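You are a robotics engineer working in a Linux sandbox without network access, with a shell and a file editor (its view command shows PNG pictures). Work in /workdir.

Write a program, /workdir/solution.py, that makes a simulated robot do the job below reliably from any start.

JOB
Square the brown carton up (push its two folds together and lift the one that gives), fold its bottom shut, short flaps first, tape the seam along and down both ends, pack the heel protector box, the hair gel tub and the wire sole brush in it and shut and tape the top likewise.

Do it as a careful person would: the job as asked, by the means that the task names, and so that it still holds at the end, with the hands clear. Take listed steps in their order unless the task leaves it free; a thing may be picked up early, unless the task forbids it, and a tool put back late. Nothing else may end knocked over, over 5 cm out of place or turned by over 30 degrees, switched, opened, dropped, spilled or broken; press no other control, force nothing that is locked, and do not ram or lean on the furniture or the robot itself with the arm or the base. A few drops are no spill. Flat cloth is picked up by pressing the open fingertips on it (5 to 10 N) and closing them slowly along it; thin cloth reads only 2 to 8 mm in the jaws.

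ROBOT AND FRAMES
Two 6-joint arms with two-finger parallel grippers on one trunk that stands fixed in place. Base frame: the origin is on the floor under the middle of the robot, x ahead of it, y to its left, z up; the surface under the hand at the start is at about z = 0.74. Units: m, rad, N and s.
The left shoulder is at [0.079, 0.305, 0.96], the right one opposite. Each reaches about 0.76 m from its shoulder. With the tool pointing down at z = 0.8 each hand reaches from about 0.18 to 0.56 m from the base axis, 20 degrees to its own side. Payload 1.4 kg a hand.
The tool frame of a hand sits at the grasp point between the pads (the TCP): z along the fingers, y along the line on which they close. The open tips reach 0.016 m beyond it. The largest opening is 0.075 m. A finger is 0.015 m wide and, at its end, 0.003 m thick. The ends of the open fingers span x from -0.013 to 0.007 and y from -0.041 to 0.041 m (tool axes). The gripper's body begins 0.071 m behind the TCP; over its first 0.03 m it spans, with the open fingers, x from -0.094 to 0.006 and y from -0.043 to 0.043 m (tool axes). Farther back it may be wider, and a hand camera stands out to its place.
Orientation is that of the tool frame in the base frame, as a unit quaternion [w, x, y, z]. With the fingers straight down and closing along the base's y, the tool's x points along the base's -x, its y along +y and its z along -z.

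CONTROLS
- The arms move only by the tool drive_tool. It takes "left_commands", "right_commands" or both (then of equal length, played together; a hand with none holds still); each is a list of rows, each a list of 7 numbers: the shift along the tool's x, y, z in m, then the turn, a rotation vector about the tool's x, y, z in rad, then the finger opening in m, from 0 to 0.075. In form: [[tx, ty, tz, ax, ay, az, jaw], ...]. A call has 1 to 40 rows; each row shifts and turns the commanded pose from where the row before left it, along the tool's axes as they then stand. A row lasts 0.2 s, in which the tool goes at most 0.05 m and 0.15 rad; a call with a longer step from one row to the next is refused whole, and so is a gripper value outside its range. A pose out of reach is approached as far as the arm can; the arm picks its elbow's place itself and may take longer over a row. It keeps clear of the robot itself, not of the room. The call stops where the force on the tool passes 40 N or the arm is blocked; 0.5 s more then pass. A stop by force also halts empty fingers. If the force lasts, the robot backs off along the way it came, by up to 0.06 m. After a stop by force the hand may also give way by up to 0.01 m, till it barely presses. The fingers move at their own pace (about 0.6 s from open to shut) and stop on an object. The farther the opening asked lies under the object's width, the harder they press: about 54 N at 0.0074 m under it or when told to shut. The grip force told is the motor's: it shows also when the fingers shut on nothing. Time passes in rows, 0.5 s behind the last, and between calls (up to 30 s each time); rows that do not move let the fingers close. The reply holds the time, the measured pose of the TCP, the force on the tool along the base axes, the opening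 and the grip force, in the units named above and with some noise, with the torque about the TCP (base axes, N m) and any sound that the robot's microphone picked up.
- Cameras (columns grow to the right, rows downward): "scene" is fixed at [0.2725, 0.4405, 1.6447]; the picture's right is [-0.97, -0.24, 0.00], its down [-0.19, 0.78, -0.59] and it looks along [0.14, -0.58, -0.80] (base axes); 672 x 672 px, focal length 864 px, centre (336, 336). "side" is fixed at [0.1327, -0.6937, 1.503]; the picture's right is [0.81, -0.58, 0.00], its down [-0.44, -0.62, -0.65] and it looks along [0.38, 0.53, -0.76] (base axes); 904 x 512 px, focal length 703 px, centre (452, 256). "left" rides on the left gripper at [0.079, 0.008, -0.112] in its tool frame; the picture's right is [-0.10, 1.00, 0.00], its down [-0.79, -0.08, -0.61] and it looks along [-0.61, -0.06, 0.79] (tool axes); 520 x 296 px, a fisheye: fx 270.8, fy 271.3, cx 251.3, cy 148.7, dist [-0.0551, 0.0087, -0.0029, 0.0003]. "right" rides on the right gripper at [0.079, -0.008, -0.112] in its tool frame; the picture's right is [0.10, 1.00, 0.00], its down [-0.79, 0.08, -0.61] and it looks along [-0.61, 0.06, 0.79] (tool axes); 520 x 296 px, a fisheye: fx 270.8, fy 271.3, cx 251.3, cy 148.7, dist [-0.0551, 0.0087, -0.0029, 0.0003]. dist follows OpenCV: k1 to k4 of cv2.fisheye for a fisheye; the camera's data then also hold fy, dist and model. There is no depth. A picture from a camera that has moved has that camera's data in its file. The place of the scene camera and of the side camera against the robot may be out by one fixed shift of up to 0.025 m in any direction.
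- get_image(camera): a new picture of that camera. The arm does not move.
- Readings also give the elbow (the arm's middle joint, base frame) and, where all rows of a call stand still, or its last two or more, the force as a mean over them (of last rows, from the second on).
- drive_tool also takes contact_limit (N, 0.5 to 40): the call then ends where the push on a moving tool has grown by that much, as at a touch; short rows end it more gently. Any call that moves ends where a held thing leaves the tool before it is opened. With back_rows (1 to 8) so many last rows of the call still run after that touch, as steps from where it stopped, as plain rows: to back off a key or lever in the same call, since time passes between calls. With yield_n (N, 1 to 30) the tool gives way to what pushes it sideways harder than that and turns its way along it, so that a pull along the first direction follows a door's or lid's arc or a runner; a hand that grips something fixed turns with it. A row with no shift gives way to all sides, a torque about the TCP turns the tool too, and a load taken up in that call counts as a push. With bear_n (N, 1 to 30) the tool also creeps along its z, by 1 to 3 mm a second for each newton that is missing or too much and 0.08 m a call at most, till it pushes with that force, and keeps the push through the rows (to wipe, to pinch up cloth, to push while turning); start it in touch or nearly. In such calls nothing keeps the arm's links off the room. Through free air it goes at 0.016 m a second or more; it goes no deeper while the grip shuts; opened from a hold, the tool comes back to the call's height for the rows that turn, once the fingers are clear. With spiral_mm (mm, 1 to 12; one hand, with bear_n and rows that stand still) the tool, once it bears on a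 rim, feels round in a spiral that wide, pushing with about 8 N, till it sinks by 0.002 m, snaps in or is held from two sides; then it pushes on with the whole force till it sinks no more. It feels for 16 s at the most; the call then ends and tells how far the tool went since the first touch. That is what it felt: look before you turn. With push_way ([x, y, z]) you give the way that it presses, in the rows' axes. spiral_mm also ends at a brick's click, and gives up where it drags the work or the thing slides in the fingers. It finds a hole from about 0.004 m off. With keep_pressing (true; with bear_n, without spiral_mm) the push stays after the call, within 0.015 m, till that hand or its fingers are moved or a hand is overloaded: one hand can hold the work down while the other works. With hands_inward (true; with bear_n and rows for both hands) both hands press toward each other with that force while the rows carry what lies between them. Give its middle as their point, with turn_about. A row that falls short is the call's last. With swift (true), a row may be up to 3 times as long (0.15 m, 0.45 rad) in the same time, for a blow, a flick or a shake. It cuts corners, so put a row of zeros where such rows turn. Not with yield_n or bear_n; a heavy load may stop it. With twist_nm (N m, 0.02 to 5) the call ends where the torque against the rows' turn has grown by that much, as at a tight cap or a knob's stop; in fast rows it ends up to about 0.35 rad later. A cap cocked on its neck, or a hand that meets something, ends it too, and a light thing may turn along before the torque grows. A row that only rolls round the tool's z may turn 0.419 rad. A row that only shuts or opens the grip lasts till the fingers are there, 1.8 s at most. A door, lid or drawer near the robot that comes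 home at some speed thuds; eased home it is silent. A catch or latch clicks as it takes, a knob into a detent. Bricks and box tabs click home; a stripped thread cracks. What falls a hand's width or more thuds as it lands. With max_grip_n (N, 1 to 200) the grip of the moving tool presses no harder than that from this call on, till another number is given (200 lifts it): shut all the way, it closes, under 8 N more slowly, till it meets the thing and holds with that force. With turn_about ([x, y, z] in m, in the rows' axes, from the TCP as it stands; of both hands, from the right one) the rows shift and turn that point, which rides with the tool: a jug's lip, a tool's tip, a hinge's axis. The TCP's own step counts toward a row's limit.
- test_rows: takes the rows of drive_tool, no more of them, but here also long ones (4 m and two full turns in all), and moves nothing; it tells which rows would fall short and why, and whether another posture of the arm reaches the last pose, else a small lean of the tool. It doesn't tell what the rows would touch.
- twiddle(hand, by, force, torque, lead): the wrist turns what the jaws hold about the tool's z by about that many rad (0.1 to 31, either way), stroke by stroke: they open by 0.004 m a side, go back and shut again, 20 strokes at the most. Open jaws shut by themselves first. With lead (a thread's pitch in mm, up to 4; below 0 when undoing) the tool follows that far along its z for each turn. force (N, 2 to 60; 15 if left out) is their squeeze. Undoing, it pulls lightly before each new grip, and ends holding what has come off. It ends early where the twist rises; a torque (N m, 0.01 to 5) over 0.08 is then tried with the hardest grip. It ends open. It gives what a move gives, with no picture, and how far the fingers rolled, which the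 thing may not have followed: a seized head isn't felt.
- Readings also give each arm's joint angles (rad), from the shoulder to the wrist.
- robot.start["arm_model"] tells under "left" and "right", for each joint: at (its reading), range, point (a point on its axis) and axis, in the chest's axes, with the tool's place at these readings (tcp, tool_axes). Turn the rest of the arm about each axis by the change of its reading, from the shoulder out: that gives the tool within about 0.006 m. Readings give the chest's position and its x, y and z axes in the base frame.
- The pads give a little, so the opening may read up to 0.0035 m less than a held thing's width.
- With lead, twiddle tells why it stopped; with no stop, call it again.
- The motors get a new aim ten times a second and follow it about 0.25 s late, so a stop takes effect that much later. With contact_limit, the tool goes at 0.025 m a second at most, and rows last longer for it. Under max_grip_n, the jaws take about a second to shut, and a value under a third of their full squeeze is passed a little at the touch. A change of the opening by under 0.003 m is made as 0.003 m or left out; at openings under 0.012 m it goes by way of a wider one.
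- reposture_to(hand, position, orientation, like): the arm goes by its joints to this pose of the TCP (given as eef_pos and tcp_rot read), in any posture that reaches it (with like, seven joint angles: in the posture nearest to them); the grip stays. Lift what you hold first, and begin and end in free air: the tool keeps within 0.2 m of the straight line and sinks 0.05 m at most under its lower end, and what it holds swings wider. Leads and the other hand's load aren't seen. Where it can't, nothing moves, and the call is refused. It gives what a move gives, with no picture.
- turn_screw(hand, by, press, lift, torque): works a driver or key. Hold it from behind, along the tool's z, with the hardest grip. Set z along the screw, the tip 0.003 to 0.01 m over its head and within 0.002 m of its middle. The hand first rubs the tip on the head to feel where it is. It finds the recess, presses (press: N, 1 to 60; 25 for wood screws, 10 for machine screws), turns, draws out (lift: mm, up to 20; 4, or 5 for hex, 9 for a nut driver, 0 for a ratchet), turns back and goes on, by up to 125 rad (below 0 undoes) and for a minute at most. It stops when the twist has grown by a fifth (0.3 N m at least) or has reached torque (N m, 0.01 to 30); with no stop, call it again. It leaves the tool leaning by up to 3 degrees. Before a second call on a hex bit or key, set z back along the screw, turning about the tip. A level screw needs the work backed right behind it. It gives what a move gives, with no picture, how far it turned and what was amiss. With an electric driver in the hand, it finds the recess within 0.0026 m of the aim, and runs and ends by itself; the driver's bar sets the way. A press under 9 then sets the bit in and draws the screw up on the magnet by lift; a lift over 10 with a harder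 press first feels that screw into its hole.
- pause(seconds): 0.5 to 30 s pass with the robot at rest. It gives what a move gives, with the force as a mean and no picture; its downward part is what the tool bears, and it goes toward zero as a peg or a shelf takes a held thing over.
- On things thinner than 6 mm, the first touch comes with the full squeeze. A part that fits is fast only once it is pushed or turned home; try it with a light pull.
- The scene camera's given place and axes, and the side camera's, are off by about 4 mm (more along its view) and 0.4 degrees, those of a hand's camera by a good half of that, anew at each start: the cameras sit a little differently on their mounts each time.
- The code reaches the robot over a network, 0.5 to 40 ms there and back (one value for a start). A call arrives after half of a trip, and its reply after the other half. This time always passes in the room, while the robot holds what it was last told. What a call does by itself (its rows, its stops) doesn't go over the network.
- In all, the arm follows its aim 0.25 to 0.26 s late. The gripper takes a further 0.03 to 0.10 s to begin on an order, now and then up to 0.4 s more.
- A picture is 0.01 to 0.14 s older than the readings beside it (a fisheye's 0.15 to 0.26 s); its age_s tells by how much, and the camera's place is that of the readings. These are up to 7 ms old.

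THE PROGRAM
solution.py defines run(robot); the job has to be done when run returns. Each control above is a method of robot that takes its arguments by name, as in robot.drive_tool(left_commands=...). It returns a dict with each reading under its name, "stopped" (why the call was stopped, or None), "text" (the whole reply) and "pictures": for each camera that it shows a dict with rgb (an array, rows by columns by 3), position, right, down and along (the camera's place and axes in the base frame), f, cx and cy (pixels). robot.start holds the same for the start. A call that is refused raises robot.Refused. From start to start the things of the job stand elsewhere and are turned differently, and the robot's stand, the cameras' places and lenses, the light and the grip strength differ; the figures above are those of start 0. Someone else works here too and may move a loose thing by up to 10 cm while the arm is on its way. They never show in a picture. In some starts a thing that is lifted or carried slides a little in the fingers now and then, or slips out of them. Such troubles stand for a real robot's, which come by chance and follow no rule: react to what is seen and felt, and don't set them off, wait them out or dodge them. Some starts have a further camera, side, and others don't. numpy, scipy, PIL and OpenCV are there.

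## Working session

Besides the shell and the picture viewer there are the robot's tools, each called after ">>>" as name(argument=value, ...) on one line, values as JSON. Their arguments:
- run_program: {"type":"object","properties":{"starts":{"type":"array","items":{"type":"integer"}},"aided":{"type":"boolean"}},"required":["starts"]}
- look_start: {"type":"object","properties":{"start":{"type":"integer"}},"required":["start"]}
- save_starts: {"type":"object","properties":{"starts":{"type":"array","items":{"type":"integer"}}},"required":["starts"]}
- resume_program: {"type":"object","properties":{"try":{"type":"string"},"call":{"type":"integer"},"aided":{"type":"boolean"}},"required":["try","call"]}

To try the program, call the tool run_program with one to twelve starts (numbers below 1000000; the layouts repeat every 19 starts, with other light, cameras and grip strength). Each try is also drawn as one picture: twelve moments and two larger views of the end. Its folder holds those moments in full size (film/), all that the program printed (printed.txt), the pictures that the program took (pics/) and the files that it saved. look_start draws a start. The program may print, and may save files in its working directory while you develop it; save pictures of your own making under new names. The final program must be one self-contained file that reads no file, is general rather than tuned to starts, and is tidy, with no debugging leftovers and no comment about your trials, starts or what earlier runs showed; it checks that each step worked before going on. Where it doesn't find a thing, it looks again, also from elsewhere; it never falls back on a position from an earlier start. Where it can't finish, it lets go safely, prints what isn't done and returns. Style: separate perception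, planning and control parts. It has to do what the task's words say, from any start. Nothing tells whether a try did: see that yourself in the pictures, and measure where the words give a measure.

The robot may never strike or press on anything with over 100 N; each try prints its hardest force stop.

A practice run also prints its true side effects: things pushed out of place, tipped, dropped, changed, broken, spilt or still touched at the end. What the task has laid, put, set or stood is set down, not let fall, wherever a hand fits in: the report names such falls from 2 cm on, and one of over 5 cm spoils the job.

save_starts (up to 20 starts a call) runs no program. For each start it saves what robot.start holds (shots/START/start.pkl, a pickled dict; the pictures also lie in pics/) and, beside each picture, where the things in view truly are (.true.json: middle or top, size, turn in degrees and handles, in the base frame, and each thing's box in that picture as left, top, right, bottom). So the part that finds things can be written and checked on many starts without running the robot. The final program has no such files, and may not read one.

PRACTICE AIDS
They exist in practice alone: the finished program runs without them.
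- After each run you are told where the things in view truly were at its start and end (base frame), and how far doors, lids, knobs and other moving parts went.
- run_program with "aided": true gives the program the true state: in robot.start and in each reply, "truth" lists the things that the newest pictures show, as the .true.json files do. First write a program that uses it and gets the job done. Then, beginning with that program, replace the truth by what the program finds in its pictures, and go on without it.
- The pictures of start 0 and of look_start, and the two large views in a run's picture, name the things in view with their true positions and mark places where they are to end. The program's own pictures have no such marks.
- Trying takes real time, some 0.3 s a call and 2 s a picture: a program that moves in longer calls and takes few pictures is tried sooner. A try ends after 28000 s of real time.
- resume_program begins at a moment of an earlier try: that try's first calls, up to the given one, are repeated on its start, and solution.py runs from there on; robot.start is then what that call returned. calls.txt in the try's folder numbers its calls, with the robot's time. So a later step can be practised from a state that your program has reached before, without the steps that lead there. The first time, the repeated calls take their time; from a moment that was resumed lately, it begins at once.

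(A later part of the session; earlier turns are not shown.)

```bash
cd /workdir; cat src/b2_sight.py src/b3_belief.py
```

```text
class Scenery:
    """Painted blocks and drums, ready to have rays cast at them."""

    CORNERS = np.array([(x, y, z) for x in (-1, 1) for y in (-1, 1) for z in (-1, 1)], float)
    EDGES = CORNERS[[(i, i + k) for k in (1, 2, 4) for i in range(8) if not i & k]]

    def __init__(self, blocks):
        self.frames = np.array([b.frame for b in blocks])
        self.halves = np.array([b.half for b in blocks])
        self.drums = np.array([b.drum for b in blocks])
        self.paints = np.array([b.paint for b in blocks])
        self.back = inverse(self.frames)[:, :3] / self.halves[:, :, None]

    def cast(self, origin, rays):
        """For each ray: how far it goes, the block that it meets (or -1), and the axis of the face that it enters by."""
        o = self.back @ np.append(origin, 1)
        d = (rays @ self.back[:, :, :3].reshape(-1, 3).T).reshape(len(rays), len(o), 3) + 1e-9
        near, far = -o / d - 1 / np.abs(d), -o / d + 1 / np.abs(d)
        od, dd = o[self.drums, :2], d[:, self.drums, :2]
        square = (dd * dd).sum(-1)
        middle = -(od * dd).sum(-1) / square
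        spread = middle * middle - ((od * od).sum(-1) - 1) / square
        spread = np.where(spread > 0, np.sqrt(np.abs(spread)), -1)
        near[:, self.drums, :2], far[:, self.drums, :2] = (middle - spread)[..., None], (middle + spread)[..., None]
        enter = np.maximum(np.maximum(near[..., 0], near[..., 1]), near[..., 2])
        leave = np.minimum(np.minimum(far[..., 0], far[..., 1]), far[..., 2])
        enter = np.where((enter < leave) & (enter > 0), enter, 9.0)
        rows, which = np.arange(len(rays)), enter.argmin(1)
        return enter[rows, which], np.where(enter[rows, which] < 9, which, -1), near[rows, which].argmax(1)

    def faces(self, origin, rays):
        """For each ray: the paint (or -1), the normal and the point of the face that it meets. Cut edges of card are plain."""
        depth, which, axis = self.cast(origin, rays)
        points = origin + rays * depth[:, None]
        hit = (self.back[which] @ np.column_stack([points, np.ones(len(rays))])[:, :, None])[..., 0]
        normal = hit * np.where((self.drums[which] & (axis < 2))[:, None], (1, 1, 0), np.eye(3)[axis])
        normal = (self.frames[which, :3, :3] @ unit(normal + 1e-9)[:, :, None])[..., 0]
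        cut = np.where(np.eye(3)[axis] > 0, 1, self.halves[which]).min(1) < 0.0045
        return np.where(which < 0, -1, np.where(cut, PLAIN, self.paints[which])), normal, points

    def edges(self, view, spacing):
        """Points so many pixels apart along all edges: their blocks, their places in these, and the ways they run."""
        ends, owners = [], []
        for i, drum in enumerate(self.drums):
            lines = self.EDGES
            if drum:
                eye = self.back[i] @ np.append(view.place, 1)
                side = math.atan2(eye[1], eye[0]) + math.acos(min(1.0, 1 / math.hypot(*eye[:2]))) * vec(1, -1)
                ring = np.arange(25) * math.pi / 12
                rims = [np.column_stack([1.005 * np.cos(ring), 1.005 * np.sin(ring), np.full(25, z)]) for z in (-1, 1)]
                lines = np.concatenate([np.stack([rim[:-1], rim[1:]], 1) for rim in rims]
                                       + [[[(math.cos(a), math.sin(a), z) for z in (-1, 1)] for a in side]])
            ends.append(lines * self.halves[i])
            owners.append(np.full(len(lines), i))
        ends, owners = np.concatenate(ends), np.concatenate(owners)
        pixels = view.project(apply(self.frames[owners], ends))
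        length = np.minimum(np.linalg.norm(pixels[:, 1] - pixels[:, 0], axis=1), 500)
        counts = np.floor(length / spacing + (np.arange(len(length)) * 0.618) % 1).astype(int)
        line = np.repeat(np.arange(len(counts)), counts)
        share = (np.arange(len(line)) - (np.cumsum(counts) - counts)[line] + 0.5) / counts[line]
        ways = ends[line, 1] - ends[line, 0]
        return owners[line], ends[line, 0] + share[:, None] * ways, unit(ways)


# For each paint: its hue, and the saturations between which it comes to be that paint.
PAINTS = np.array([(0, -9, -8), (-55, 0.08, 0.2), (-59, 0.25, 0.5), (0, 0.3, 0.55), (18, 0.08, 0.22), (130, 0.2, 0.42),
                   (-58, 0.12, 0.28), (-10, 0.15, 0.4), (0, -9, -8)]) * (DEG, 1, 1)


def likeness(rgb, paint):
    """From 0 to 1: how well colours go with a paint."""
    logs = np.log(rgb + 8.0)
    a, b = logs[..., 0] - logs[..., 1] - 0.03, logs[..., 2] - logs[..., 1] + 0.02
    hue, low, high = np.moveaxis(PAINTS[paint], -1, 0)
    along, across = a * np.cos(hue) + b * np.sin(hue), b * np.cos(hue) - a * np.sin(hue)
    like = np.clip((along - low) / (high - low), 0, 1) * np.exp(-0.5 * (across / (0.06 + 0.17 * np.abs(along))) ** 2)
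    return np.where(paint == PLAIN, 0.7, np.where(paint == SLATE, np.exp(-0.5 * (a * a + b * b) / 0.15 ** 2), like))


class Trace:
    """Points on the edges that a view should show, each with the edges that its picture does show nearby.

    These lie at offsets (pixels) across the expected edge, and their weights tell how well they go with the paints.
    """

    SPACING, KEPT = 6, 4

    def __init__(self, view, scenery, reach):
        owners, local, ways = scenery.edges(view, self.SPACING)
        points = apply(scenery.frames[owners], local[:, None])[:, 0]
        ways = (scenery.frames[owners, :3, :3] @ ways[:, :, None])[..., 0]
        keep = view.shows(points)
        owners, points, ways = owners[keep], points[keep], ways[keep]
        keep = scenery.cast(view.place, unit(points - view.place))[0] > np.linalg.norm(points - view.place, axis=1) - 0.0015
        owners, points, ways = owners[keep], points[keep], ways[keep]
        pixels = view.project(points)
        slopes = np.stack([view.project(points + 1e-4 * axis) - pixels for axis in np.eye(3)], -1) / 1e-4
        along = unit((slopes @ ways[:, :, None])[..., 0] + 1e-9)
        across = along[:, ::-1] * (1, -1)
        (paint_a, normal_a, a), (paint_b, normal_b, b) = (scenery.faces(view.place, view.rays(pixels + 1.1 * s * across)) for s in (-1, 1))
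        stepped = ((normal_a * normal_b).sum(1) < 0.93) | (np.abs(((a - b) * normal_a).sum(1)) > 0.002)
        keep = (paint_a != paint_b) | (paint_a >= 0) & stepped
        self.owners, self.points, self.pixels, self.across = owners[keep], points[keep], pixels[keep], across[keep]
        self.slopes = (across[keep, None] @ slopes[keep])[:, 0]  # pixels across the edge for each metre that a point moves
        self.offsets, self.weights = self._search(view, along[keep], paint_a[keep, None], paint_b[keep, None], reach)

    def _search(self, view, along, paint_a, paint_b, reach):
        if not len(along):
            return np.zeros((2, 0, self.KEPT))
        steps = np.arange(-reach - 3, reach + 4)
        line = self.pixels[:, None] + steps[:, None] * self.across[:, None]
        colours = sum(view.colours(line + k * along[:, None]) for k in (-1.5, 0, 1.5)) / 3
        change = np.linalg.norm(colours[:, 2:] - colours[:, :-2], axis=-1)
        before, here, after = change[:, 1:-3], change[:, 2:-2], change[:, 3:-1]
        a, b = (colours[:, :-6] + colours[:, 1:-5]) / 2, (colours[:, 6:] + colours[:, 5:-1]) / 2
        contrast = (here / (colours[:, 3:-3].mean(-1) + 30)) ** 2
        weights = contrast / (contrast + 0.09 ** 2) * ((here >= before) & (here > after)) * view.clear(line[:, 3:-3])
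        likes = []
        for colour, paint, other in ((a, paint_a, paint_b), (b, paint_b, paint_a)):
            like = likeness(colour, np.where(paint >= 0, paint, np.maximum(other, 0)))
            likes.append(np.where(paint >= 0, 0.05 + 0.95 * like, np.where(np.isin(other, (PLAIN, SLATE)), 1, 1 - 0.7 * like)))
        shade = 0.8 * ((paint_a == CARD) & (paint_b == CARD))  # behind an edge of the carton it may be too dark for any colour
        weights *= np.maximum(*likes) * np.maximum(np.minimum(*likes), shade)
        darker = np.sign(b.sum(-1) - a.sum(-1)) * ((paint_a == SLATE) * 1 - (paint_b == SLATE))
        weights *= np.where((darker < 0) & (np.minimum(paint_a, paint_b) < 0), 0.1, 1)
        offsets = steps[3:-3] + np.clip(0.5 * (after - before) / np.maximum(2 * here - before - after, 1e-6), -0.5, 0.5)
        best = np.argsort(-weights * np.exp(-0.3 * (offsets / reach) ** 2), 1)[:, :self.KEPT]
        return np.take_along_axis(offsets, best, 1), np.take_along_axis(weights, best, 1)


class Flaws:
    """How far an arm and its camera truly are from what its motors read.

    The numbers are the offsets of the six joints, the error of the fingertips in a middling posture, the tilt of the
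    whole arm, how much two wrist joints sag for each N m, and a shift and a turn of the camera on the hand.
    """

    EXPECTED = np.concatenate([vec(-0.4, 0.3, 0, 0, 0, 0) * DEG, (0, 0, 0), (0, -0.015), (0.009, 0.017), np.zeros(6)])
    SPREAD = np.concatenate([vec(0.5, 0.7, 0.6, 3.5, 2.5, 2.8) * DEG, [0.003] * 3, (0.006, 0.01), (0.003, 0.005), [0.002] * 3, [0.005] * 3])

    def __init__(self, nominal, numbers=EXPECTED, middling=None):
        if middling is None:
            q = nominal.joints(pose((0.4, nominal.base[1], 0.85), hand()))
            middling = q, nominal.forward(q)[:3, 3], nominal.burden(q)
        self.nominal, self.numbers, self.middling = nominal, numbers, middling
        offsets, error, tilt, sag, camera = np.split(numbers, (6, 9, 11, 13))
        self.sag, self.camera = vec(0, 0.001, 0.0005, *sag, 0), nudged(np.eye(4), camera)
        q, place, burden = middling
        stand = pose(R=rot((*tilt, 0)))
        self.kin = nominal.mended(shifted(stand, place + error - (stand @ nominal.forward(q + offsets + self.sag * burden))[:3, 3]), offsets)

    def nudged(self, change):
        return Flaws(self.nominal, self.numbers + change, self.middling)

    def true(self, T, q, burden):
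        """Where a frame on the hand truly is, if it is read at T in a stance: the joints' angles and their burden."""
        return self.kin.forward(q + self.sag * burden) @ inverse(self.nominal.forward(q)) @ T


class Belief:
    """The best guess at each camera and each thing, by name, and one covariance for all of their numbers."""

    def __init__(self):
        self.guesses, self.spans, self.covariance = {}, {}, np.zeros((0, 0))

    def without(self, name):
        other = Belief()
        for key, guess in self.guesses.items():
            if key != name:
                other.guesses[key] = guess
                first = sum(map(len, other.spans.values()))
                other.spans[key] = first + np.arange(len(self.spans[key]))
        kept = np.concatenate([self.spans[key] for key in other.spans] + [np.zeros(0, int)])
        other.covariance = self.covariance[np.ix_(kept, kept)]
        return other

    def with_(self, name, guess, spread):
        """The belief with a fresh guess, whose numbers may be off by about so much."""
        other = self.without(name)
        other.guesses[name], other.spans[name] = guess, len(other.covariance) + np.arange(len(spread))
        other.covariance = linalg.block_diag(other.covariance, np.diag(np.square(spread)))
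        return other

    def loosened(self, name, spread):
        other = self.without(None)
        other.covariance[other.spans[name], other.spans[name]] += np.square(spread)
        return other

    def nudged(self, change):
        other = copy.copy(self)
        other.guesses = {name: guess.nudged(change[self.spans[name]]) for name, guess in self.guesses.items()}
        return other

    def pinned(self, name, number, change, doubt):
        """The belief once it is known, but for a doubt, by how much one number has to change."""
        column = self.covariance[:, self.spans[name][number]]
        gain = column / (column[self.spans[name][number]] + doubt ** 2)
        other = self.nudged(gain * change)
        other.covariance = self.covariance - np.outer(gain, column)
        return other

    def spread(self, name):
        return np.sqrt(np.diag(self.covariance)[self.spans[name]])

    def things(self):
        return {name: guess for name, guess in self.guesses.items() if name not in CAMERAS}


SIDES = ("left", "right")
CAMERAS = ("scene", "side", *SIDES)


def camera_pose(guess, view):
    return guess.frame if view.stance is None else guess.true(view.told, *view.stance) @ guess.camera


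def frames_of(thing):
    return np.array([block.frame for block in thing.blocks()])


def twists(frames, guess, count):
    """For each of the frames of a guess, six rows: how it shifts and turns about the origin with each of its numbers."""
    moves = np.stack([frames(guess.nudged(1e-5 * step)) for step in np.eye(count)], -3) @ inverse(frames(guess))[..., None, :, :]
    return np.swapaxes(moves[..., (0, 1, 2, 2, 0, 1), (3, 3, 3, 1, 2, 0)], -1, -2) / 1e-5


class Fit:
    """A belief, changed so that the edges of its things fall on the edges in some views.

    Each view gets six more numbers for the play of its camera. The change to start from may be given.
    """

    PLAY = vec(*[0.0003] * 3, *[0.0005] * 3), vec(*[0.0012] * 3, *[0.0035] * 3)  # of a fixed camera and of one on a hand

    def __init__(self, prior, views, reaches=(24, 10, 5), change=None):
        self.prior, self.views, count = prior, views, len(prior.covariance)
        plays = [np.diag(self.PLAY[view.stance is not None] ** 2) for view in views]
        root = np.linalg.cholesky(linalg.block_diag(prior.covariance, *plays) + 1e-14 * np.eye(count + 6 * len(views)))
        self.change, self.owners, self.names = np.zeros(len(root)) if change is None else change, [], []
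        surprise, information, self.found = self.change, np.eye(len(root)), np.zeros(0)
        for reach in reaches if prior.things() else ():
            slopes, offsets, weights = self._trace(reach)
            surprise, information, self.found = self._solve(slopes @ root, offsets, weights, np.linalg.solve(root, self.change), reach)
            self.change = root @ surprise
        self.belief = self.place_cameras()
        self.belief.covariance = root[:count] @ np.linalg.solve(information, root[:count].T)
        self.score = (self.found - 0.25).sum() - 0.5 * surprise @ surprise

    def place_cameras(self):
        belief = self.prior.nudged(self.change)
        for view, play in zip(self.views, self.change[len(belief.covariance):].reshape(-1, 6)):
            view.pose = nudged(camera_pose(belief.guesses[view.name], view), play)
        return belief

    def _trace(self, reach):
        """All edge points: their pixels for each number, and the offsets and weights of the edges near them."""
        belief = self.place_cameras()
        blocks, self.names, moves = [], [], []
        for name, thing in belief.things().items():
            own = thing.blocks()
            blocks += own
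            self.names += [name] * len(own)
            moves.append(np.zeros((len(own), 6, len(self.change))))
            moves[-1][..., belief.spans[name]] = twists(frames_of, thing, len(belief.spans[name]))
        scenery, moves, slopes = Scenery(blocks), np.concatenate(moves), []
        self.traces = [Trace(view, scenery, reach) for view in self.views]
        for i, (view, trace) in enumerate(zip(self.views, self.traces)):
            span, camera = belief.spans[view.name], np.zeros(moves.shape[1:])
            camera[:, span] = twists(lambda guess: camera_pose(guess, view), belief.guesses[view.name], len(span))
            camera[:, len(belief.covariance) + 6 * i + np.arange(6)] = twists(lambda thing: thing.frame, Thing([], view.pose), 6)
            slopes.append((np.hstack([trace.slopes, np.cross(trace.points, trace.slopes)])[:, None] @ (moves - camera)[trace.owners])[:, 0])
        self.owners = np.concatenate([trace.owners for trace in self.traces])
        return np.vstack(slopes), np.vstack([t.offsets for t in self.traces]), np.vstack([t.weights for t in self.traces])

    @staticmethod
    def _solve(slopes, offsets, weights, surprise, reach):
        """Draw each point to the edges near it, first to all within its doubt and at last only to the nearest."""
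        offsets = offsets + (slopes @ surprise)[:, None]
        doubt = np.minimum((slopes * slopes).sum(1), (0.6 * reach) ** 2)
        for _ in range(round(2.5 * math.log2(reach))):
            near = weights * np.exp(-0.5 * (offsets - (slopes @ surprise)[:, None]) ** 2 / (0.64 + doubt[:, None]))
            total = near.sum(1) + 1e-12
            pulls = slopes.T * (total / (total + 0.08) / (4 + 0.5 * doubt))
            information = pulls @ slopes + np.eye(len(surprise))
            surprise = np.linalg.solve(information, pulls @ ((near * offsets).sum(1) / total))
            doubt = doubt / 2
        found = (weights * np.exp(-0.5 * (offsets - (slopes @ surprise)[:, None]) ** 2 / 1.44)).sum(1)
        return surprise, information, np.minimum(found, 1)

    def support(self, name, blocks=slice(None)):
        """How well the pictures show a thing's edges (0 to 1), and at how many points they should."""
        found = self.found[np.isin(self.owners, np.flatnonzero(np.array(self.names) == name)[blocks])]
        return found.sum() / max(len(found), 1), len(found)


CELL = 0.004
GROUND = np.stack(np.meshgrid(np.arange(0.08, 0.84, CELL), np.arange(-0.9, 0.64, CELL), indexing="ij"), -1)


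def likely_places(thing, views, others, count, near=None):
    """The thing moved to the places on its level where its paints are seen best, apart from those of the other blocks."""
    scenery = Scenery(thing.blocks())
    corners = apply(scenery.frames, Scenery.CORNERS * scenery.halves[:, None]).reshape(-1, 3)
    middle = vec(*thing.frame[:2, 3], (corners[:, 2].min() + corners[:, 2].max()) / 2)
    steps = CELL * np.arange(-1, 1.001, 1 / math.ceil(np.linalg.norm((corners - middle)[:, :2], axis=1).max() / CELL + 6))
    steps *= (len(steps) - 1) / 2
    plan = np.stack(np.meshgrid(steps, steps, [-8.0], indexing="ij"), -1).reshape(-1, 3)
    scenery.back *= (scenery.halves / (scenery.halves + CELL / 2))[:, :, None]
    which = scenery.cast(middle + 8 * Z, unit(plan))[1].reshape(len(steps), -1)
    body = ndimage.binary_fill_holes(which >= 0)
    paints = np.where(body, scenery.paints[np.maximum(which, 0)], -1)
    ring = ndimage.binary_dilation(body, iterations=5) & ~ndimage.binary_dilation(body)
    patterns = {paint: np.float32((paints == paint) / body.sum() - 0.7 * (paints == paint).sum() / body.sum() * ring / ring.sum())
                for paint in np.unique(paints[paints > PLAIN])}

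    region = np.ones(GROUND.shape[:2], bool) if near is None else np.linalg.norm(GROUND - near[0], axis=-1) < near[1] + steps[-1]
    points = np.column_stack([GROUND[region], np.full(region.sum(), middle[2])])
    evidence, seen = dict.fromkeys(patterns, 0.0), 0.3
    for view in views:
        shown = view.shows(points)
        if others:
            sight = points[shown] - view.place
            shown[shown] = Scenery(others).cast(view.place, unit(sight))[0] > np.linalg.norm(sight, axis=1) + 0.004
        pixels, visible = np.zeros(GROUND.shape), np.zeros(region.shape)
        pixels[region], visible[region] = view.project(points), shown
        colours, seen = view.colours(pixels), seen + visible
        for paint in patterns:
            like = likeness(colours, paint)
            if paint == SLATE and (like * visible).max() > 0.5:
                bright = colours.sum(-1)
                like = like * np.clip(4 - 4 * bright / np.median(bright[like * visible > 0.5]), 0, 1)
            evidence[paint] += visible * (like - 0.35)

    yaws, centre = np.arange(0, 360, 8), ((len(steps) - 1) / 2,) * 2
    scores = np.array([sum(cv2.filter2D(np.float32(evidence[paint] / seen), -1, cv2.warpAffine(
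        pattern, cv2.getRotationMatrix2D(centre, float(yaw), 1), pattern.shape), borderType=cv2.BORDER_CONSTANT)
        for paint, pattern in patterns.items()) for yaw in yaws])
    if near is not None:
        scores[:, np.linalg.norm(GROUND - near[0], axis=-1) > near[1]] = -1
    places = []
    while len(places) < count and scores.max() > 0.08:
        k, i, j = np.unravel_index(scores.argmax(), scores.shape)
        places.append(thing.moved(shifted(turn_about(middle, Z * yaws[k] * DEG) @ thing.frame, (*(GROUND[i, j] - middle[:2]), 0))))
        places[-1].rating = scores.max()
        scores[np.abs(wrap((yaws - yaws[k]) * DEG)) < 0.6, max(i - 8, 0):i + 9, max(j - 8, 0):j + 9] = -1
    return places
```

```bash
cd /workdir; cat src/b4_eye.py src/b8_space.py
```

```text
def spread_of(thing, shift, turn):
    """By how much the numbers of a thing at rest may be off, if its place is known so well."""
    if not isinstance(thing, Carton):
        return vec(shift, shift, 0.003, 0.01, 0.01, turn)
    if thing.flat:
        return vec(shift, shift, 0.0005, 0.003, 0.003, turn, *[0.01] * 9)
    loose = {-1: 0.03 if thing.upright else 0.1, 1: 0.08 if thing.shut else 0.3}
    flaps = np.repeat([0.002 if end in thing.taped else loose[end] for end in (-1, 1)], 4)
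    return vec(shift, shift, 0.0015, 0.015, 0.015, turn, 0.03 if thing.taped else 0.12, *flaps)


class Eye:
    """Looks, and keeps a belief about the things on the table and about the robot's own flaws."""

    KINDS = {"carton": Carton.lying(0.4, 0, 0, 88 * DEG), "gun": Thing(Gun.PARTS, Gun.lying(0.4, 0, 0)),
             **{good.name: Thing(good.parts, pose((0.4, 0, TABLE + 0.004))) for good in GOODS},
             "board": Thing([BOARD], pose((0.4, 0, TABLE)))}
    ENOUGH, FAIR = 25, 0.36  # a thing is seen with so many points of its edges in view, and so much support for them

    def __init__(self, rig):
        self.rig, self.belief, self.fit, self.last_seen = rig, Belief(), None, None
        for arm in rig.arms:
            self.belief = self.belief.with_(arm.side, arm.flaws, Flaws.SPREAD)
        self.fixed = [name for name in rig.robot.start["pictures"] if name not in SIDES]
        for name in self.fixed:
            camera = Thing([], View(rig.robot.start["pictures"][name], name).told)
            self.belief = self.belief.with_(name, camera, [0.012] * 3 + [0.007] * 3)

    @property
    def carton(self):
        return self.belief.guesses.get("carton")

    @property
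    def board(self):
        """The board as a block; far below the table while it is not found."""
        return self.belief.guesses.get("board", Thing([BOARD], pose())).blocks()[0]

    def knows(self, name):
        return name in self.belief.guesses

    def frame(self, name):
        return self.belief.guesses[name].frame

    def packed(self, name):
        return self.knows(name) and self.knows("carton") and self.carton.upright and self.carton.holds(self.frame(name)[:3, 3])

    def blocks(self, but=()):
        """All that stands on the table besides the carton, as plain blocks."""
        known = {"gun": Gun.blocks, "board": lambda _: [self.board], **{good.name: good.blocks for good in GOODS}}
        return [BACKGROUND] + [block for name, blocks in known.items() if self.knows(name) and name not in but and not self.packed(name)
                               for block in blocks(self.frame(name))]

    def expect(self, carton):
        self.belief = self.belief.with_("carton", carton, spread_of(carton, 0.015, 0.12))

    def forget(self, name):
        """Forget a thing that is taken or gone; returns where it lay."""
        frame, self.belief = self.frame(name), self.belief.without(name)
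        return frame

    def set_down(self, name, frame):
        """Expect a thing that has left a hand to lie level, right under that place."""
        rest = self.KINDS[name].frame[2, 3]
        thing = self.KINDS[name].moved(pose((*frame[:2, 3], rest), rot(Z * yaw_of(frame))))
        self.belief = self.belief.with_(name, thing, spread_of(thing, 0.008, 0.1))

    def see_held(self, name, arm, hold):
        """The frame of a held thing in the hand's, as the pictures show it; None if they do not."""
        self.belief = self.belief.with_(name, self.KINDS[name].moved(arm.pose @ hold), [0.005] * 3 + [0.06] * 3)
        self.look(held=name)
        frame = self.forget(name)
        return inverse(arm.pose) @ frame if self.seen(name) else None

    def seen(self, name, fit=None):
        support, count = (fit or self.fit).support(name)
        return count >= self.ENOUGH and support >= self.FAIR

    def lost(self, name, fit=None):
        support, count = (fit or self.fit).support(name)
        return count >= self.ENOUGH and support < self.FAIR

    def tint(self, frame):
        """How much deeper in colour the carton is at a frame's origin than to either side of it; None if no picture shows that."""
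        points = apply(frame, np.array([(x, y, 0) for y in (-0.052, 0.052, -0.006, 0.006) for x in (-0.008, 0, 0.008)]))
        scenery, tints = Scenery([block for thing in self.belief.things().values() for block in thing.blocks()]), []
        for view in self.fit.views:
            sight = points - view.place
            shown = view.shows(points) & (scenery.cast(view.place, unit(sight))[0] > np.linalg.norm(sight, axis=1) - 0.006)
            shown = shown.reshape(4, 3).all(1)
            if shown[:2].any() and shown[2:].all() and unit(sight[-1]) @ frame[:3, 2] < -0.25:
                logs = np.log(view.colours(view.project(points.reshape(4, 3, 3))) + 8).mean(1)
                tint = logs[:, 0] - logs[:, 2]
                tints.append(tint[2:].min() - tint[:2][shown[:2]].min())
        return max(tints, default=None)

    def look(self, hands=SIDES, sought=(), held=None):
        """Take pictures, follow up all that they show and search them for the things sought."""
        self.rig.rest()
        self.digest([self._view(name, held is None) for name in (*self.fixed, *hands)], sought, held)
        for arm in self.rig.arms:
            arm.calibrate(self.belief.guesses[arm.side])

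    def _view(self, name, cargo_hides):
        own = next((arm for arm in self.rig.arms if arm.side == name), None)
        view = View(self.rig.robot.get_image(camera=name)["pictures"][name], name, own and own.stance)
        for arm in self.rig.arms:
            balls = arm.body.balls(arm.q, arm.body.hand(arm.width))[:9 if arm is own else None] + (0, 0, 0, 0.008)
            view.balls = np.vstack([view.balls, balls, placed(arm.pose, arm.cargo if cargo_hides else [])])
        if own:
            view.mask_hand(own.reading, own.width)
        return view

    def digest(self, views, sought=(), held=None):
        prior = self.belief
        for name in prior.things():
            prior = prior.loosened(name, np.pad((0.002, 0.002, 0, 0, 0, 0.015), (0, len(prior.spans[name]) - 6)))
        fit = self._first_fit(prior, views)
        for name, thing in prior.things().items():
            if name == "carton":
                fit = self._follow_carton(fit, thing)
            elif self.lost(name, fit) and name != held:
                fit = self._seek(fit, name, [thing], (thing.frame[:2, 3], 0.14))
        for name in sought:
            goods = [fit.belief.guesses[good.name].frame[:2, 3] for good in GOODS if good.name in fit.belief.guesses]
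            if name not in prior.guesses and (name != "board" or goods):
                fit = self._seek(fit, name, [self.KINDS[name]], (np.mean(goods, 0), 0.12) if name == "board" else None)
        self.belief, self.fit = fit.belief, fit
        if self.seen("carton"):
            self.last_seen = self.carton
        for name in self.belief.things():
            if name not in ("carton", held) and not self.packed(name):
                self._put_on_support(name)

    @staticmethod
    def _first_fit(prior, views):
        """The fit of what is known; where a wrist's offsets are still in doubt, the best of several."""
        doubtful = [number for view in views if view.stance for number in prior.spans[view.name][3:6]
                    if prior.covariance[number, number] > (1.5 * DEG) ** 2]
        if not doubtful:
            return Fit(prior, views)
        steps = np.eye(len(prior.covariance) + 6 * len(views))[doubtful] * 4 * DEG
        return max((Fit(prior, views, (40, 20, 10, 5), step) for step in (0 * steps[0], *steps, *-steps)), key=lambda fit: fit.score)

    def _follow_carton(self, fit, expected):
        """The fit with the carton as expected, or else as it was before, or else in any way in which it may have fallen."""
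        fit = self._try_flaps(fit)
        for shapes, distance in (([expected, self.last_seen or expected], 0.12), (expected.ways_to_rest(), 0.25)):
            support, count = fit.support("carton")
            if support > (0.4 if expected.shut else 0.48) or count < self.ENOUGH:
                break
            found = self._seek(fit, "carton", shapes, (expected.frame[:2, 3], distance))
            fit = fit if found is fit else self._try_flaps(found)
        return fit

    def _seek(self, fit, name, shapes, near=None):
        """The fit with a thing put where it is seen best, in one of the ways in which it may lie."""
        others = [block for key, thing in fit.belief.things().items() if key not in (name, "board") for block in thing.blocks()]
        fit.place_cameras()
        places = [place for shape in shapes for place in likely_places(shape, fit.views, others, 4, near)]
        known, change, tries = fit.prior.without(name), np.delete(fit.change, fit.prior.spans.get(name, [])), []
        for place in places:
            spread = spread_of(place, 0.015, 0.12)
            tries.append(Fit(known.with_(name, place, spread), fit.views, (16, 8, 5), np.insert(change, len(known.covariance), 0 * spread)))
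        DBG2('seek', name, [(round(p.rating, 2), round(t.score), np.round(t.support(name), 2).tolist()) for p, t in zip(places, tries)], round(fit.score))
        return max([fit] + [attempt for attempt in tries if self.seen(name, attempt)], key=lambda attempt: attempt.score)

    def _try_flaps(self, fit):
        """The fit with other angles for those flaps at the carton's open end whose edges are not found."""
        carton = fit.prior.guesses["carton"]
        for side in () if carton.flat or 1 in carton.taped else range(4):
            support, count = fit.support("carton", [3 * side + 2])
            if support < 0.5 and count >= 8:
                tries, number = [], fit.prior.spans["carton"][11 + side]
                for angle in np.arange(-25, 120, 13) * DEG:
                    change = fit.change.copy()
                    change[number] = angle - carton.flaps[1][side]
                    tries.append(Fit(fit.prior, fit.views, (6,), change))
                best = Fit(fit.prior, fit.views, (8, 5), max(tries, key=lambda attempt: attempt.score).change)
                fit = best if best.score > fit.score + 3 else fit
        return fit

    def _put_on_support(self, name):
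        """Use that a thing lies level, on the table or on the board."""
        frame, board = self.frame(name), self.board
        inside = (board.half - np.abs(apply(inverse(board.frame), frame[:3, 3])))[:2].min() if self.knows("board") else 0
        level = {"gun": Gun.LEVEL, "board": TABLE}.get(name, TABLE + 2 * board.half[2] * (inside > 0) if abs(inside) > 0.01 else None)
        if level is not None:
            for number, change in zip((2, 3, 4), (level - frame[2, 3], frame[1, 2], -frame[0, 2])):
                self.belief = self.belief.pinned(name, number, change, 0.001 if number == 2 else 0.005)


# =============================================================================
# Planning: the room that the arms need
# =============================================================================

class Body:
    """The links and the hand of one arm as balls: rows of x, y, z and radius."""

    UPRIGHT = vec(0, 0, math.pi / 2, 0, math.pi / 2, 0)
    # Link, and the ball's place ahead of and above the shoulder in the upright posture.
    LINKS = [(0, -0.02, -0.055, 0.06), (0, 0, 0, 0.05), (1, 0, 0.09, 0.04), (1, 0, 0.18, 0.04), (1, 0, 0.264, 0.052), (2, 0.05, 0.315, 0.048),
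             (2, 0.11, 0.324, 0.036), (2, 0.155, 0.324, 0.036), (2, 0.2, 0.324, 0.036), (2, 0.245, 0.324, 0.046),
             (3, 0.315, 0.372, 0.038), (4, 0.319, 0.324, 0.038)]
    PALM = ([(-0.044, 0, -0.128, 0.033), (0.08, 0, -0.114, 0.018), (0.045, 0, -0.12, 0.008), (0.015, 0, -0.125, 0.008)]
            + [(x, y, -0.084, 0.019) for x in (-0.077, -0.044, -0.011) for y in (-0.026, 0, 0.026)]
            + [(-0.088, y, -0.076, 0.009) for y in (-0.037, -0.012, 0.012, 0.037)])
    FINGER = np.array([(-0.003, 0.002, 0.011, 0.005), (-0.0035, 0.0025, 0.0055, 0.006), (-0.004, 0.003, 0.0, 0.007),
                       (-0.006, 0.004, -0.0075, 0.008), (-0.008, 0.005, -0.015, 0.009), (-0.0085, 0.006, -0.024, 0.01),
                       (-0.009, 0.007, -0.033, 0.011), (-0.026, 0.007, -0.036, 0.011), (-0.0105, 0.008, -0.045, 0.012),
                       (-0.012, 0.009, -0.056, 0.013), (-0.04, 0.009, -0.056, 0.013), (-0.068, 0.009, -0.06, 0.013)])
    FIXED = 2  # so many of the first balls stay where they are
    ENDS = 14  # so many of the last balls are the slim ends of the two fingers
    # The robot keeps its links and its hand so much farther from the other arm.
    GUARD = vec(*[0.008] * 10, 0.026, 0.01), np.full(len(PALM) + 2 * len(FINGER), -0.005)

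    def __init__(self, kin):
        self.kin = self.nominal = kin
        back = [inverse(T) for T in kin.frames(self.UPRIGHT)]
        shoulder = apply(inverse(back[0]), kin.points[1])
        self.owner = [link[0] for link in self.LINKS]
        self.centres = np.array([(*apply(back[i], shoulder + vec(x, 0, z)), 1) for i, x, z, _ in self.LINKS])
        self.radii = [link[3] for link in self.LINKS]

    def hand(self, jaw):
        fingers = np.stack([(self.FINGER + vec(0, jaw / 2, 0, 0)) * vec(1, s, 1, 1) for s in (1, -1)], 1)
        return np.vstack([self.PALM, fingers[::-1].reshape(-1, 4)])

    def balls(self, q, held, kin=None):
        """The arm's balls in a posture, followed by those that ride on the tool."""
        frames = (kin or self.kin).frames(q)
        links = (frames[..., self.owner, :, :] @ self.centres[:, :, None])[..., 0]
        links[..., 3] = self.radii
        return np.concatenate([links, placed(frames[..., -1, :, :] @ self.kin.home, held)], -2)

    def reckoned(self, q, held):
        """The balls that the robot itself keeps off the other arm in a posture told; it knows of no flaws and no cargo."""
        links, hand = self.GUARD
        balls = self.balls(q, held, self.nominal)
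        balls[..., 3] += np.concatenate([links, np.full(len(held) - len(hand), -1), hand])
        return balls


def placed(T, balls):
    balls = np.asarray(balls, float).reshape(-1, 4)
    centres = apply(T, balls[:, :3])
    return np.concatenate([centres, np.broadcast_to(balls[:, 3:], centres.shape[:-1] + (1,))], -1)


def apart(a, b):
    """The least distance between two sets of balls."""
    p, q = a[..., :3], b[..., :3]
    squares = (p * p).sum(-1)[..., None] + (q * q).sum(-1)[..., None, :] - 2 * p @ np.swapaxes(q, -1, -2)
    return (np.sqrt(np.maximum(squares, 0)) - a[..., :, None, 3] - b[..., None, :, 3]).min((-1, -2))


class Obstacles:
    """Blocks to keep clear of, blocks that the fingertips may touch, and perhaps the other arm's claim."""

    ARM_GAP = 0.006

    def __init__(self, blocks, claim=None, touched=()):
        self.count = len(blocks)
        blocks = [*blocks, *touched]
        back = inverse(np.array([b.frame for b in blocks]))
        self.turns, self.shifts = back[:, :3, :3].reshape(-1, 3).T, back[:, :3, 3].ravel()
        self.halves = np.array([b.half for b in blocks]).ravel()
        self.claim = claim

    def distances(self, balls):
        """Rows for the balls, columns for the blocks."""
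        d = np.abs(balls[..., :3] @ self.turns + self.shifts) - self.halves
        x, y, z = d[..., 0::3], d[..., 1::3], d[..., 2::3]
        outside = np.sqrt(np.maximum(x, 0) ** 2 + np.maximum(y, 0) ** 2 + np.maximum(z, 0) ** 2)
        d = outside + np.minimum(np.maximum(np.maximum(x, y), z), 0) - balls[..., 3:]
        d[..., -Body.ENDS:, self.count:] = np.inf
        return d

    def room(self, body, held, q, give=0.0):
        """How far an arm stays from all this in a posture, in which its joints give way by so much."""
        balls = body.balls(q, held)
        room = self.distances(balls[..., Body.FIXED:, :]).min((-1, -2))
        if self.claim is None:
            return room
        return np.minimum(room, np.minimum(apart(balls, self.claim[0]), apart(body.reckoned(q + give, held), self.claim[1])) - self.ARM_GAP)


def find_route(body, held, obstacles, start, goal, wanted=0.03):
    """Postures that lead from one posture to another with room to spare, or None."""
    kin = body.kin
    low, high = np.minimum(kin.limits[:, 0] + 0.1, np.minimum(start, goal)), np.maximum(kin.limits[:, 1] - 0.1, np.maximum(start, goal))
    low[2] = min(0.5, start[2], goal[2])
    weights = vec(0.45, 0.45, 0.35, 0.2, 0.17, 0.08)
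    ends = [(q, obstacles.room(body, held, q) - 0.002) for q in (start, goal)]
    rng = np.random.default_rng(0)

    def length(a, b):
        return np.linalg.norm((a - b) * weights, axis=-1)

    def fits(q):
        need = min(wanted, *(room + 0.15 * length(q, end) for end, room in ends))
        return obstacles.room(body, held, q) >= need and math.dist(apply(kin.forward(q), kin.centre)[:2], kin.base[:2]) > 0.1

    def clear(a, b):
        count = math.ceil(length(a, b) / 0.012)
        return all(fits(a + (b - a) * k / count) for k in rng.permutation(count) + 1)

    def chain(tree, i):
        return [] if i is None else chain(tree, tree[1][i]) + [tree[0][i]]

    if clear(start, goal):
        return [start, goal]
    trees = [([start], [None]), ([goal], [None])]
    for attempt in range(1500):
        (nodes, parents), (others, _) = trees[attempt % 2], trees[1 - attempt % 2]
        spread = 0.25 + attempt / 1000
        target = np.clip(start + rng.uniform(-0.1, 1.1) * (goal - start) + rng.normal(0, spread, 6), low, high)
        near = int(length(np.array(nodes), target).argmin())
        q = nodes[near] + (target - nodes[near]) * min(1.0, rng.uniform(0.04, 0.2) / max(length(nodes[near], target), 1e-9))
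        if not clear(nodes[near], q):
            continue
        nodes.append(q)
        parents.append(near)
        meet = int(length(np.array(others), q).argmin())
        if clear(q, others[meet]):
            i, j = (len(nodes) - 1, meet) if attempt % 2 == 0 else (meet, len(nodes) - 1)
            route = chain(trees[0], i) + chain(trees[1], j)[::-1]
            break
    else:
        return None
    for _ in range(40):
        i, j = sorted(rng.integers(0, len(route) - 1, 2))
        a, b = (route[k] + rng.uniform() * (route[k + 1] - route[k]) for k in (i, j))
        if i < j and clear(a, b):
            route = route[:i + 1] + [a, b] + route[j + 1:]
    short = [0]
    while short[-1] < len(route) - 1:
        short.append(next(k for k in range(len(route) - 1, short[-1], -1)
                          if k == short[-1] + 1 or clear(route[short[-1]], route[k])))
    return [route[k] for k in short]
```

```bash
cd /workdir; sed -n 1,300p src/b9_plans.py
```

```text
# =============================================================================
# Planning: how to hold the hand
# =============================================================================

def spread_turns():
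    """Tool axes spread evenly over all ways in which the fingers point down or level."""
    out = []
    for slant in np.arange(0, 100, 9) * DEG:
        for heading in np.linspace(0, 2 * math.pi, max(1, round(36 * math.sin(slant))), endpoint=False):
            lean = rot(vec(math.sin(heading), -math.cos(heading), 0) * slant)
            out += [lean @ hand(roll) for roll in np.arange(-180, 180, 15) * DEG]
    return np.array(out)


TURNS = spread_turns()
TIP = vec(-0.003, 0, 0.016)  # the middle of the ends of the fingers
CAMERA = vec(0.079, 0, -0.112)
OPEN, SHUT, PINCH_JAW = 0.075, 0.0, 0.05
ALL = object()


def turns_about(y, slants=np.arange(-90, 91, 5) * DEG):
    """Tool axes for fingers that close along a level line, either way round."""
    return np.concatenate([rot(np.outer(slants, y)) @ axes(-Z, y * sign) for sign in (1, -1)])


def touching(point, normal, turns, jaw=0.0):
    """Tool poses whose fingertips just touch a face over one of its points."""
    proud = np.abs(normal @ turns)[..., :2] @ vec(0.007, jaw / 2 + 0.003)
    return pose(point + proud[..., None] * normal - turns @ TIP, turns)


class Stage:
    """One moment of a move: the poses to choose from, the push to exert and what stands round the arm."""

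    def __init__(self, poses, space, push=np.zeros(3)):
        self.poses, self.space, self.push = poses, space, push


def choose(arm, stages, jaw, cost=0.0, least=0.0):
    """The pick among the stages' poses that leaves most reach and room, as a path; None where there is none."""
    margin = np.min([arm.kin.margin(s.poses) for s in stages], 0)
    able = np.flatnonzero((margin > 0.05) & np.isfinite(cost))
    if not len(able):
        return None
    margin = np.min([arm.margin(s.poses[able], s.push) for s in stages], 0)
    score = np.where(margin > 0.05, 3 * np.minimum(margin, 0.3), -np.inf) - np.broadcast_to(cost, len(stages[0].poses))[able]
    order = np.argsort(-score)[:2000]
    able, score, held = able[order], score[order], arm.held(jaw)
    room = np.min([s.space.room(arm.body, held, *arm.give(s.poses[able], s.push)) for s in stages], 0)
    score = np.where(room >= least, score + 75 * np.minimum(room, 0.02), -np.inf)
    best = int(score.argmax())
    arm.note = (round(float(margin[order][best]), 2), round(float(room[best]), 4), round(float(room.max()), 4))
    return [(s.poses[able[best]], s.push) for s in stages] if np.isfinite(score[best]) else None


def around(blocks, carton=None, touched=(), claim=None, floors=()):
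    """The blocks, the trunk and the carton as obstacles; fingertips may touch the table, the floors and the panels named."""
    panels = carton.panels() if carton else {}
    touched = panels if touched is ALL else touched
    return Obstacles([*blocks, *TRUNK, *(b for k, b in panels.items() if k not in touched)], claim,
                     [TABLE_TOP, *floors, *(panels[k] for k in touched)])


def clearance(carton, blocks):
    """How far the carton's panels stay from the blocks."""
    grid = np.array([(x, 0, z) for x in (-1, -0.5, 0, 0.5, 1) for z in (-1, 0, 1)])
    points = np.vstack([apply(panel.frame, grid * panel.half) for panel in carton.panels().values()])
    return Obstacles(blocks).distances(np.column_stack([points, np.zeros(len(points))])).min() if blocks else np.inf


def passes(carton, frames, blocks):
    """Whether the carton keeps clear of the blocks on its way through the frames."""
    return min(clearance(carton.moved(T), blocks) for T in frames) >= min(0.008, clearance(carton, blocks) - 0.001)


def each(choices, turns):
    """Every one of the choices with every one of the turns, as two arrays of equal length."""
    choices = np.asarray(choices, float)
    return np.repeat(choices, len(turns), 0), np.tile(turns, (len(choices), 1, 1))


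def facing(target, heading, slant, distance, askance):
    """The tool pose from which the hand's camera sees a point, clear of the fingers, at a slant from straight down."""
    turn = hand(heading + askance, slant - 21 * DEG)
    sight = hand(heading, slant)[:, 2]
    return pose(target - sight * distance - turn @ CAMERA, turn)


def plan_withdrawal(arm, space):
    """A short path that draws the hand back along its fingers, or as nearly so as reach and room allow."""
    back = -arm.pose[:3, 2]
    ways = unit(back + vec(0 * Z, Z / 2, Z, 3 * Z, Z + X, Z - X, Z + Y, Z - Y, 0.9 * Z - back))
    return choose(arm, [Stage(shifted(arm.pose, ways * far), space) for far in (0.03, 0.06)], arm.jaw, 1 - ways @ back, -1)


def plan_lookout(arm, target, blocks, claim, wall=None):
    """A pose for a close look at a point: from above, or at a slant if the point is on a wall with that normal."""
    ahead = math.atan2(*(target - arm.kin.base)[1::-1])
    heading, best = (ahead, 22 * DEG) if wall is None else (math.atan2(-wall[1], -wall[0]), 50 * DEG)
    aside, slant, distance = (a.ravel() for a in np.meshgrid(np.arange(-45, 46, 15) * DEG, best + np.arange(-12, 29, 8) * DEG, (0.33, 0.37, 0.42, 0.47)))
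    askance = np.clip(wrap(ahead - heading), -40 * DEG, 40 * DEG)
    poses = np.array([facing(target, *choice, askance) for choice in zip(heading + aside, slant, distance)])
    cost = 0.6 * np.abs(aside) + np.abs(slant - best) + 3 * np.abs(distance - 0.33 - (target[2] - TABLE))
    return choose(arm, [Stage(poses, around(blocks, claim=claim))], OPEN, cost, 0.025)


# =============================================================================
# Planning: squaring the carton and moving it
# =============================================================================

SQUEEZES = np.array([(2, 8), (3, 16), (5, 20), (9, 20), (14, 20), (20, 18), (28, 16), (38, 14), (50, 11), (65, 9), (80, 8),
                     (92, 6), (102, 3)]) * (DEG, 1)  # opening of the sleeve, and the push between its folds
SQUARING_PLACE = vec(0.435, -0.195, -99 * DEG)  # x, y and yaw
OVERBEND = np.array([105, 115, 125, 135, 141]) * DEG


def amiss(frame, goal):
    """How far a frame is from a goal, turn included."""
    far, turn = gap(frame, goal)
    return far + 0.2 * turn


def slides_toward(sheet, goal):
    """Places for the flat carton that are nearer to a goal, the best first."""
    turn = gap(sheet.frame, goal.frame)[1]
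    frames = [shifted(blend(sheet.frame, goal.frame, share), (x, y, 0)) for share in np.array([1, 0.7, 0.45]) * min(1, 1 / max(turn, 1e-6))
              for x in (0, -0.025, 0.025) for y in (0, -0.025, 0.025, -0.06)]
    return [sheet.moved(T) for T in sorted(frames, key=lambda T: amiss(T, goal.frame))
            if amiss(T, goal.frame) < 0.75 * amiss(sheet.frame, goal.frame)]


def plan_slide(left, right, sheet, goal, blocks):
    """Paths for two fingertips that press on the flat carton and drag it to another place.

    The fingers stand nearly upright on it, for their outer edges do not grip.
    """
    spots = np.array([(x, 0.007, z) for x in (-0.13, -0.065, 0, 0.065, 0.13) for z in (-0.085, 0, 0.085)])
    places = [sheet.moved(blend(sheet.frame, goal.frame, s)) for s in np.linspace(0, 1, 5)]
    if not passes(sheet, [place.frame for place in places], blocks):
        return None
    paths, pivot = {}, None
    for arm, outward in ((left, Y), (right, -Y)):
        spot, turns = each(spots, TURNS[(TURNS[:, 2, 2] < -0.75) & (np.abs(TURNS[:, 2, 1]) < 0.18)])
        cost = 3 + 3 * turns[:, 2, 2] + 2 * np.abs(turns[:, 2, 1]) - 4 * (spot @ (sheet.frame[:3, :3] + goal.frame[:3, :3]).T) @ outward
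        if pivot is not None:
            cost = np.where(np.linalg.norm(spot - pivot, axis=1) > 0.16, cost, np.inf)
        claims = [left.claim([stage], SHUT) for stage in paths[left]] if paths else [None] * 9
        moments = [(places[0], 0.035, 0), (places[0], 0, 0), *((c, 0, 8) for c in places), (goal, 0, 0), (goal, 0.035, 0)]
        paths[arm] = choose(arm, [Stage(touching(apply(c.frame, spot) + Z * h, Z, turns), around(blocks, c, ALL, claim), -Z * push)
                                  for (c, h, push), claim in zip(moments, claims)], SHUT, cost, 0.004)
        if paths[arm] is None:
            return None
        pivot = apply(inverse(sheet.frame), apply(paths[arm][1][0], TIP))
    return paths


def plan_squeeze(left, right, sheet, blocks, gauge, least=0.0):
    """Paths that push the folds together: the left fingertip stays on the table and the right one lifts its fold.

    A fold gives only if it is pushed at the height of its crease. Both hands lean outward with one finger on the table,
    so that the edge of the other finger is at that height; gauge is the opening of the right hand for this. The right
    one goes on alone till the sleeve is bent so far over that it springs back to square, and then lets it come up.
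    """
    u = sheet.frame[:3, 0]
    v = np.cross(Z, u)
    near_fold = vec(*sheet.foot[:2], TABLE + Carton.CARD) - u * Carton.LENGTH / 2
    yaws, signs = np.tile(np.arange(-24, 25, 4) * DEG, 2), np.repeat([1, -1], 13)

    def wall(opening):
        return u * math.cos(opening) + Z * math.sin(opening)

    def diagonal(opening):
        return u * Carton.LENGTH + wall(opening) * Carton.WIDTH

    def stage(edge, slant, jaw, opening, push):
        turns = rot(np.outer(yaws, Z)) @ rot(v * slant) @ axes(-Z, np.outer(signs, u))
        to_edge = TIP - np.sign(slant) * np.outer(signs, Y) * (jaw / 2 + 0.003)
        back = np.sign(slant) * np.outer(0.007 * np.abs(np.sin(yaws)), u)
        sleeve = Carton.lying(*sheet.foot, math.pi / 2 - opening)
        return Stage(pose(edge + back - (turns @ to_edge[..., None])[..., 0], turns), around(blocks, sleeve, ALL), push)

    def far_stage(opening, push, offset=0.0):
        slant = np.interp(opening, (50 * DEG, 135 * DEG), (35 * DEG, 12 * DEG))
        return stage(near_fold + diagonal(opening) + offset, slant, gauge, opening, push)

    first, lean = SQUEEZES[0, 0] if sheet.flat else math.pi / 2 - sheet.skew, 33 * DEG
    squeezes = np.column_stack([np.maximum(SQUEEZES[:, 0], first), np.where(SQUEEZES[:, 0] < first, 4, SQUEEZES[:, 1])])
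    stages = [stage(near_fold + Z * h - u * 0.016, -lean, SHUT, first, -Z * push) for h, push in ((0.04, 0), (0, 3))]
    stages += [stage(near_fold, -lean, SHUT, min(a, 85 * DEG), unit(diagonal(a)) @ u * u * push - Z * 3) for a, push in squeezes]
    near = choose(left, stages, SHUT, np.abs(yaws), least)
    stages = [far_stage(first, -Z * push * sheet.flat, Z * h + u * 0.016) for h, push in ((0.04, 0), (0, 3))]
    stages += [far_stage(a, -unit(diagonal(a)) * push - Z * 3 * (a == SQUEEZES[0, 0])) for a, push in squeezes]
    stages += [far_stage(a, -wall(a) * 6 + np.cross(wall(a), v) * 4.5) for a in OVERBEND]
    stages += [far_stage(a * DEG, -wall(a * DEG) * push, Z * h) for a, push, h in ((120, 3, 0), (105, 0, 0.004), (95, 0, 0.04))]
    far = choose(right, stages, gauge, np.abs(yaws), least)
    return None if near is None or far is None else {left: near, right: far}


def squaring_place(left, right, sheet, blocks):
    """The flat carton at the place nearest to the best one where the hands have room to square it."""
    best = Carton.lying(*SQUARING_PLACE, sheet.skew)
    places = [Carton.lying(*(SQUARING_PLACE + vec(x, y, yaw * DEG)), sheet.skew)
              for x in (0, -0.015, 0.015, 0.03) for y in (0, 0.015, -0.015, 0.03, -0.03, -0.045) for yaw in (0, -6, 6)]
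    places.sort(key=lambda place: amiss(place.frame, best.frame))
    return next((place for least in (0.01, 0.004) for place in places
                 if clearance(place, blocks) > 1.5 * least and plan_squeeze(left, right, place, blocks, 0.005, least)), best)


def pinches(offsets):
    """Ways to pinch a flap over its free edge, in the flap's frame, and how far along the edge each of them is."""
    slants = np.arange(-75, 76, 5) * DEG
    inward = np.outer(np.sin(slants), X) - np.outer(np.cos(slants), Z)
    along, turns = each(offsets, np.concatenate([axes(inward, Y), axes(inward, -Y)]))
    return along, pose(np.outer(along, X) + vec(0, Carton.CARD / 2, 0.048), turns)


def at_flap(carton, side, poses, blocks, claim, push=0.0):
    """A stage at which the fingers hold a flap, or are about to."""
    solid = [panel for key, panel in carton.panels().items() if key != (side, 1)]
    return Stage(poses, around(blocks + solid, claim=claim), -Z * push)


def closing_in(carton, side, pinch, bend):
    """Tool poses on the way to a pinch that bends a flap: back from its edge, astride of that, and where the fingers shut."""
    bent = carton.flap(side, 1, carton.flaps[1][side] + bend)
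    astride = bent @ pose(Y * 0.052 * math.sin(bend)) @ pinch
    return astride @ pose(-Z * 0.05), astride, bent @ pinch


def plan_carry(arm, carton, goal, blocks, claim):
    """A path for a hand that pinches a long flap at the +z end, lifts the carton, turns it and sets it down.

    The hand cannot be held level near the table, so it comes to the flap of a lying carton at a slant and bends it up.
    """
    lying = not carton.upright
    places = [blend(carton.frame, goal, s) for s in np.linspace(0.2 * lying, 1, 7)]
    places = [shifted(T, Z * max(0.025 - carton.moved(T).height, (TABLE + 0.15 - T[2, 3]) * lying)) for T in places]
    places.append(shifted(goal, -Z * 0.003))
    if not passes(carton, places, blocks):
        return None
    along, pinch = pinches(np.arange(-0.06, 0.061, 0.02))
    for side in (FAR,) if lying else (FAR, NEAR):
        stages = [at_flap(carton, side, poses, blocks, claim) for poses in closing_in(carton, side, pinch, -18 * DEG * lying)]
        for there, back in [(carton.moved(T), 0) for T in places] + [(carton.moved(places[-1]), 0.05)]:
            stages.append(at_flap(there, side, there.flap(side, 1) @ pinch @ pose(-Z * back), blocks, claim))
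        path = choose(arm, stages, PINCH_JAW, 6 * np.abs(along) + 0.5 * np.abs(pinch[:, 0, 2]), 0.002)
        if path:
            return path
    return None


def pushed(carton, side, aside, distance):
    """The standing carton after a push on a wall, so far from the wall's middle along its x."""
    wall = carton.wall(side)
    swing = -aside / 0.0078
    turn = swing * distance / (1 + abs(swing * aside))
    pivot = carton.frame[:3, 3] + wall[:3, 0] / swing
    return carton.moved(turn_about(pivot, Z * turn) @ carton.frame)


def pushes_toward(carton, x, y, yaw):
    """The pushes that bring the standing carton nearer to a place, the best first."""
    goal = carton.standing(x, y, yaw).frame
    pushes = [(side, share * carton.span(side), distance) for side in (LEFT, NEAR, RIGHT)
              for share in (-0.37, -0.15, 0.15, 0.37) for distance in np.arange(0.015, 0.11, 0.015)]
    rated = sorted((amiss(pushed(carton, *push).frame, goal), push) for push in pushes)
    return [push for left_over, push in rated if left_over < amiss(carton.frame, goal)]


def plan_nudge(arm, carton, side, aside, distance, blocks, claim):
    """A path for a fingertip that gives such a push."""
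    states = [pushed(carton, side, aside, d) for d in np.linspace(0, distance, 5)]
    if not passes(carton, [state.frame for state in states], blocks):
        return None
    moments = [(states[0], 0.025), (states[0], 0.012), *((state, 0) for state in states), (states[-1], 0.025)]
    stages = [Stage(touching(apply(state.wall(side), (aside, Carton.CARD + off, -0.01)), state.wall(side)[:3, 1], TURNS),
                    around(blocks, state, [(side, 0)], claim)) for state, off in moments]
    return choose(arm, stages, SHUT, 1 + TURNS[:, :, 2] @ states[2].wall(side)[:3, 1], 0.004)


def plan_clasp(left, right, carton, goal, blocks):
    """Paths for two hands that clasp the standing carton by its end walls and lay it on its far side.

    Only the pads grip the card, so each hand is open across a near corner, with the end of its outer pad on the wall.
    The carton is turned only part way in the air, and then rolled on over its edge.
    """
    edge = vec(0, Carton.WIDTH / 2 + Carton.CARD, -Carton.HINGE[1] - Carton.FLAP)
    landing = [shifted(goal @ turn_about(edge, X * a * DEG), -Z * 0.004) for a in (28, 19, 10, 0)]
    turning = [blend(carton.frame, landing[0], s) for s in np.linspace(0, 1, 6)]
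    places = [carton.frame, *(shifted(T, Z * (TABLE + 0.018 - apply(T, edge)[2])) for T in turning), *landing]
    if not passes(carton, places, blocks):
        return None
    moments = [(places[0], 0.018, 0), (places[0], 0, 0), *((T, 0, 9) for T in places), (places[-1], 0, 0), (goal, 0.018, 0)]
    spin, sign, first, last, cant = (a.reshape(-1, 1) for a in np.meshgrid(
        np.arange(0, 360, 10) * DEG, (1, -1), *[np.array([28, 40, 52]) * DEG] * 2, np.arange(-16, 17, 8) * DEG))
    pad = TIP - sign * Y * OPEN / 2 - np.sign(cant) * X * 0.007
    paths = {}
```

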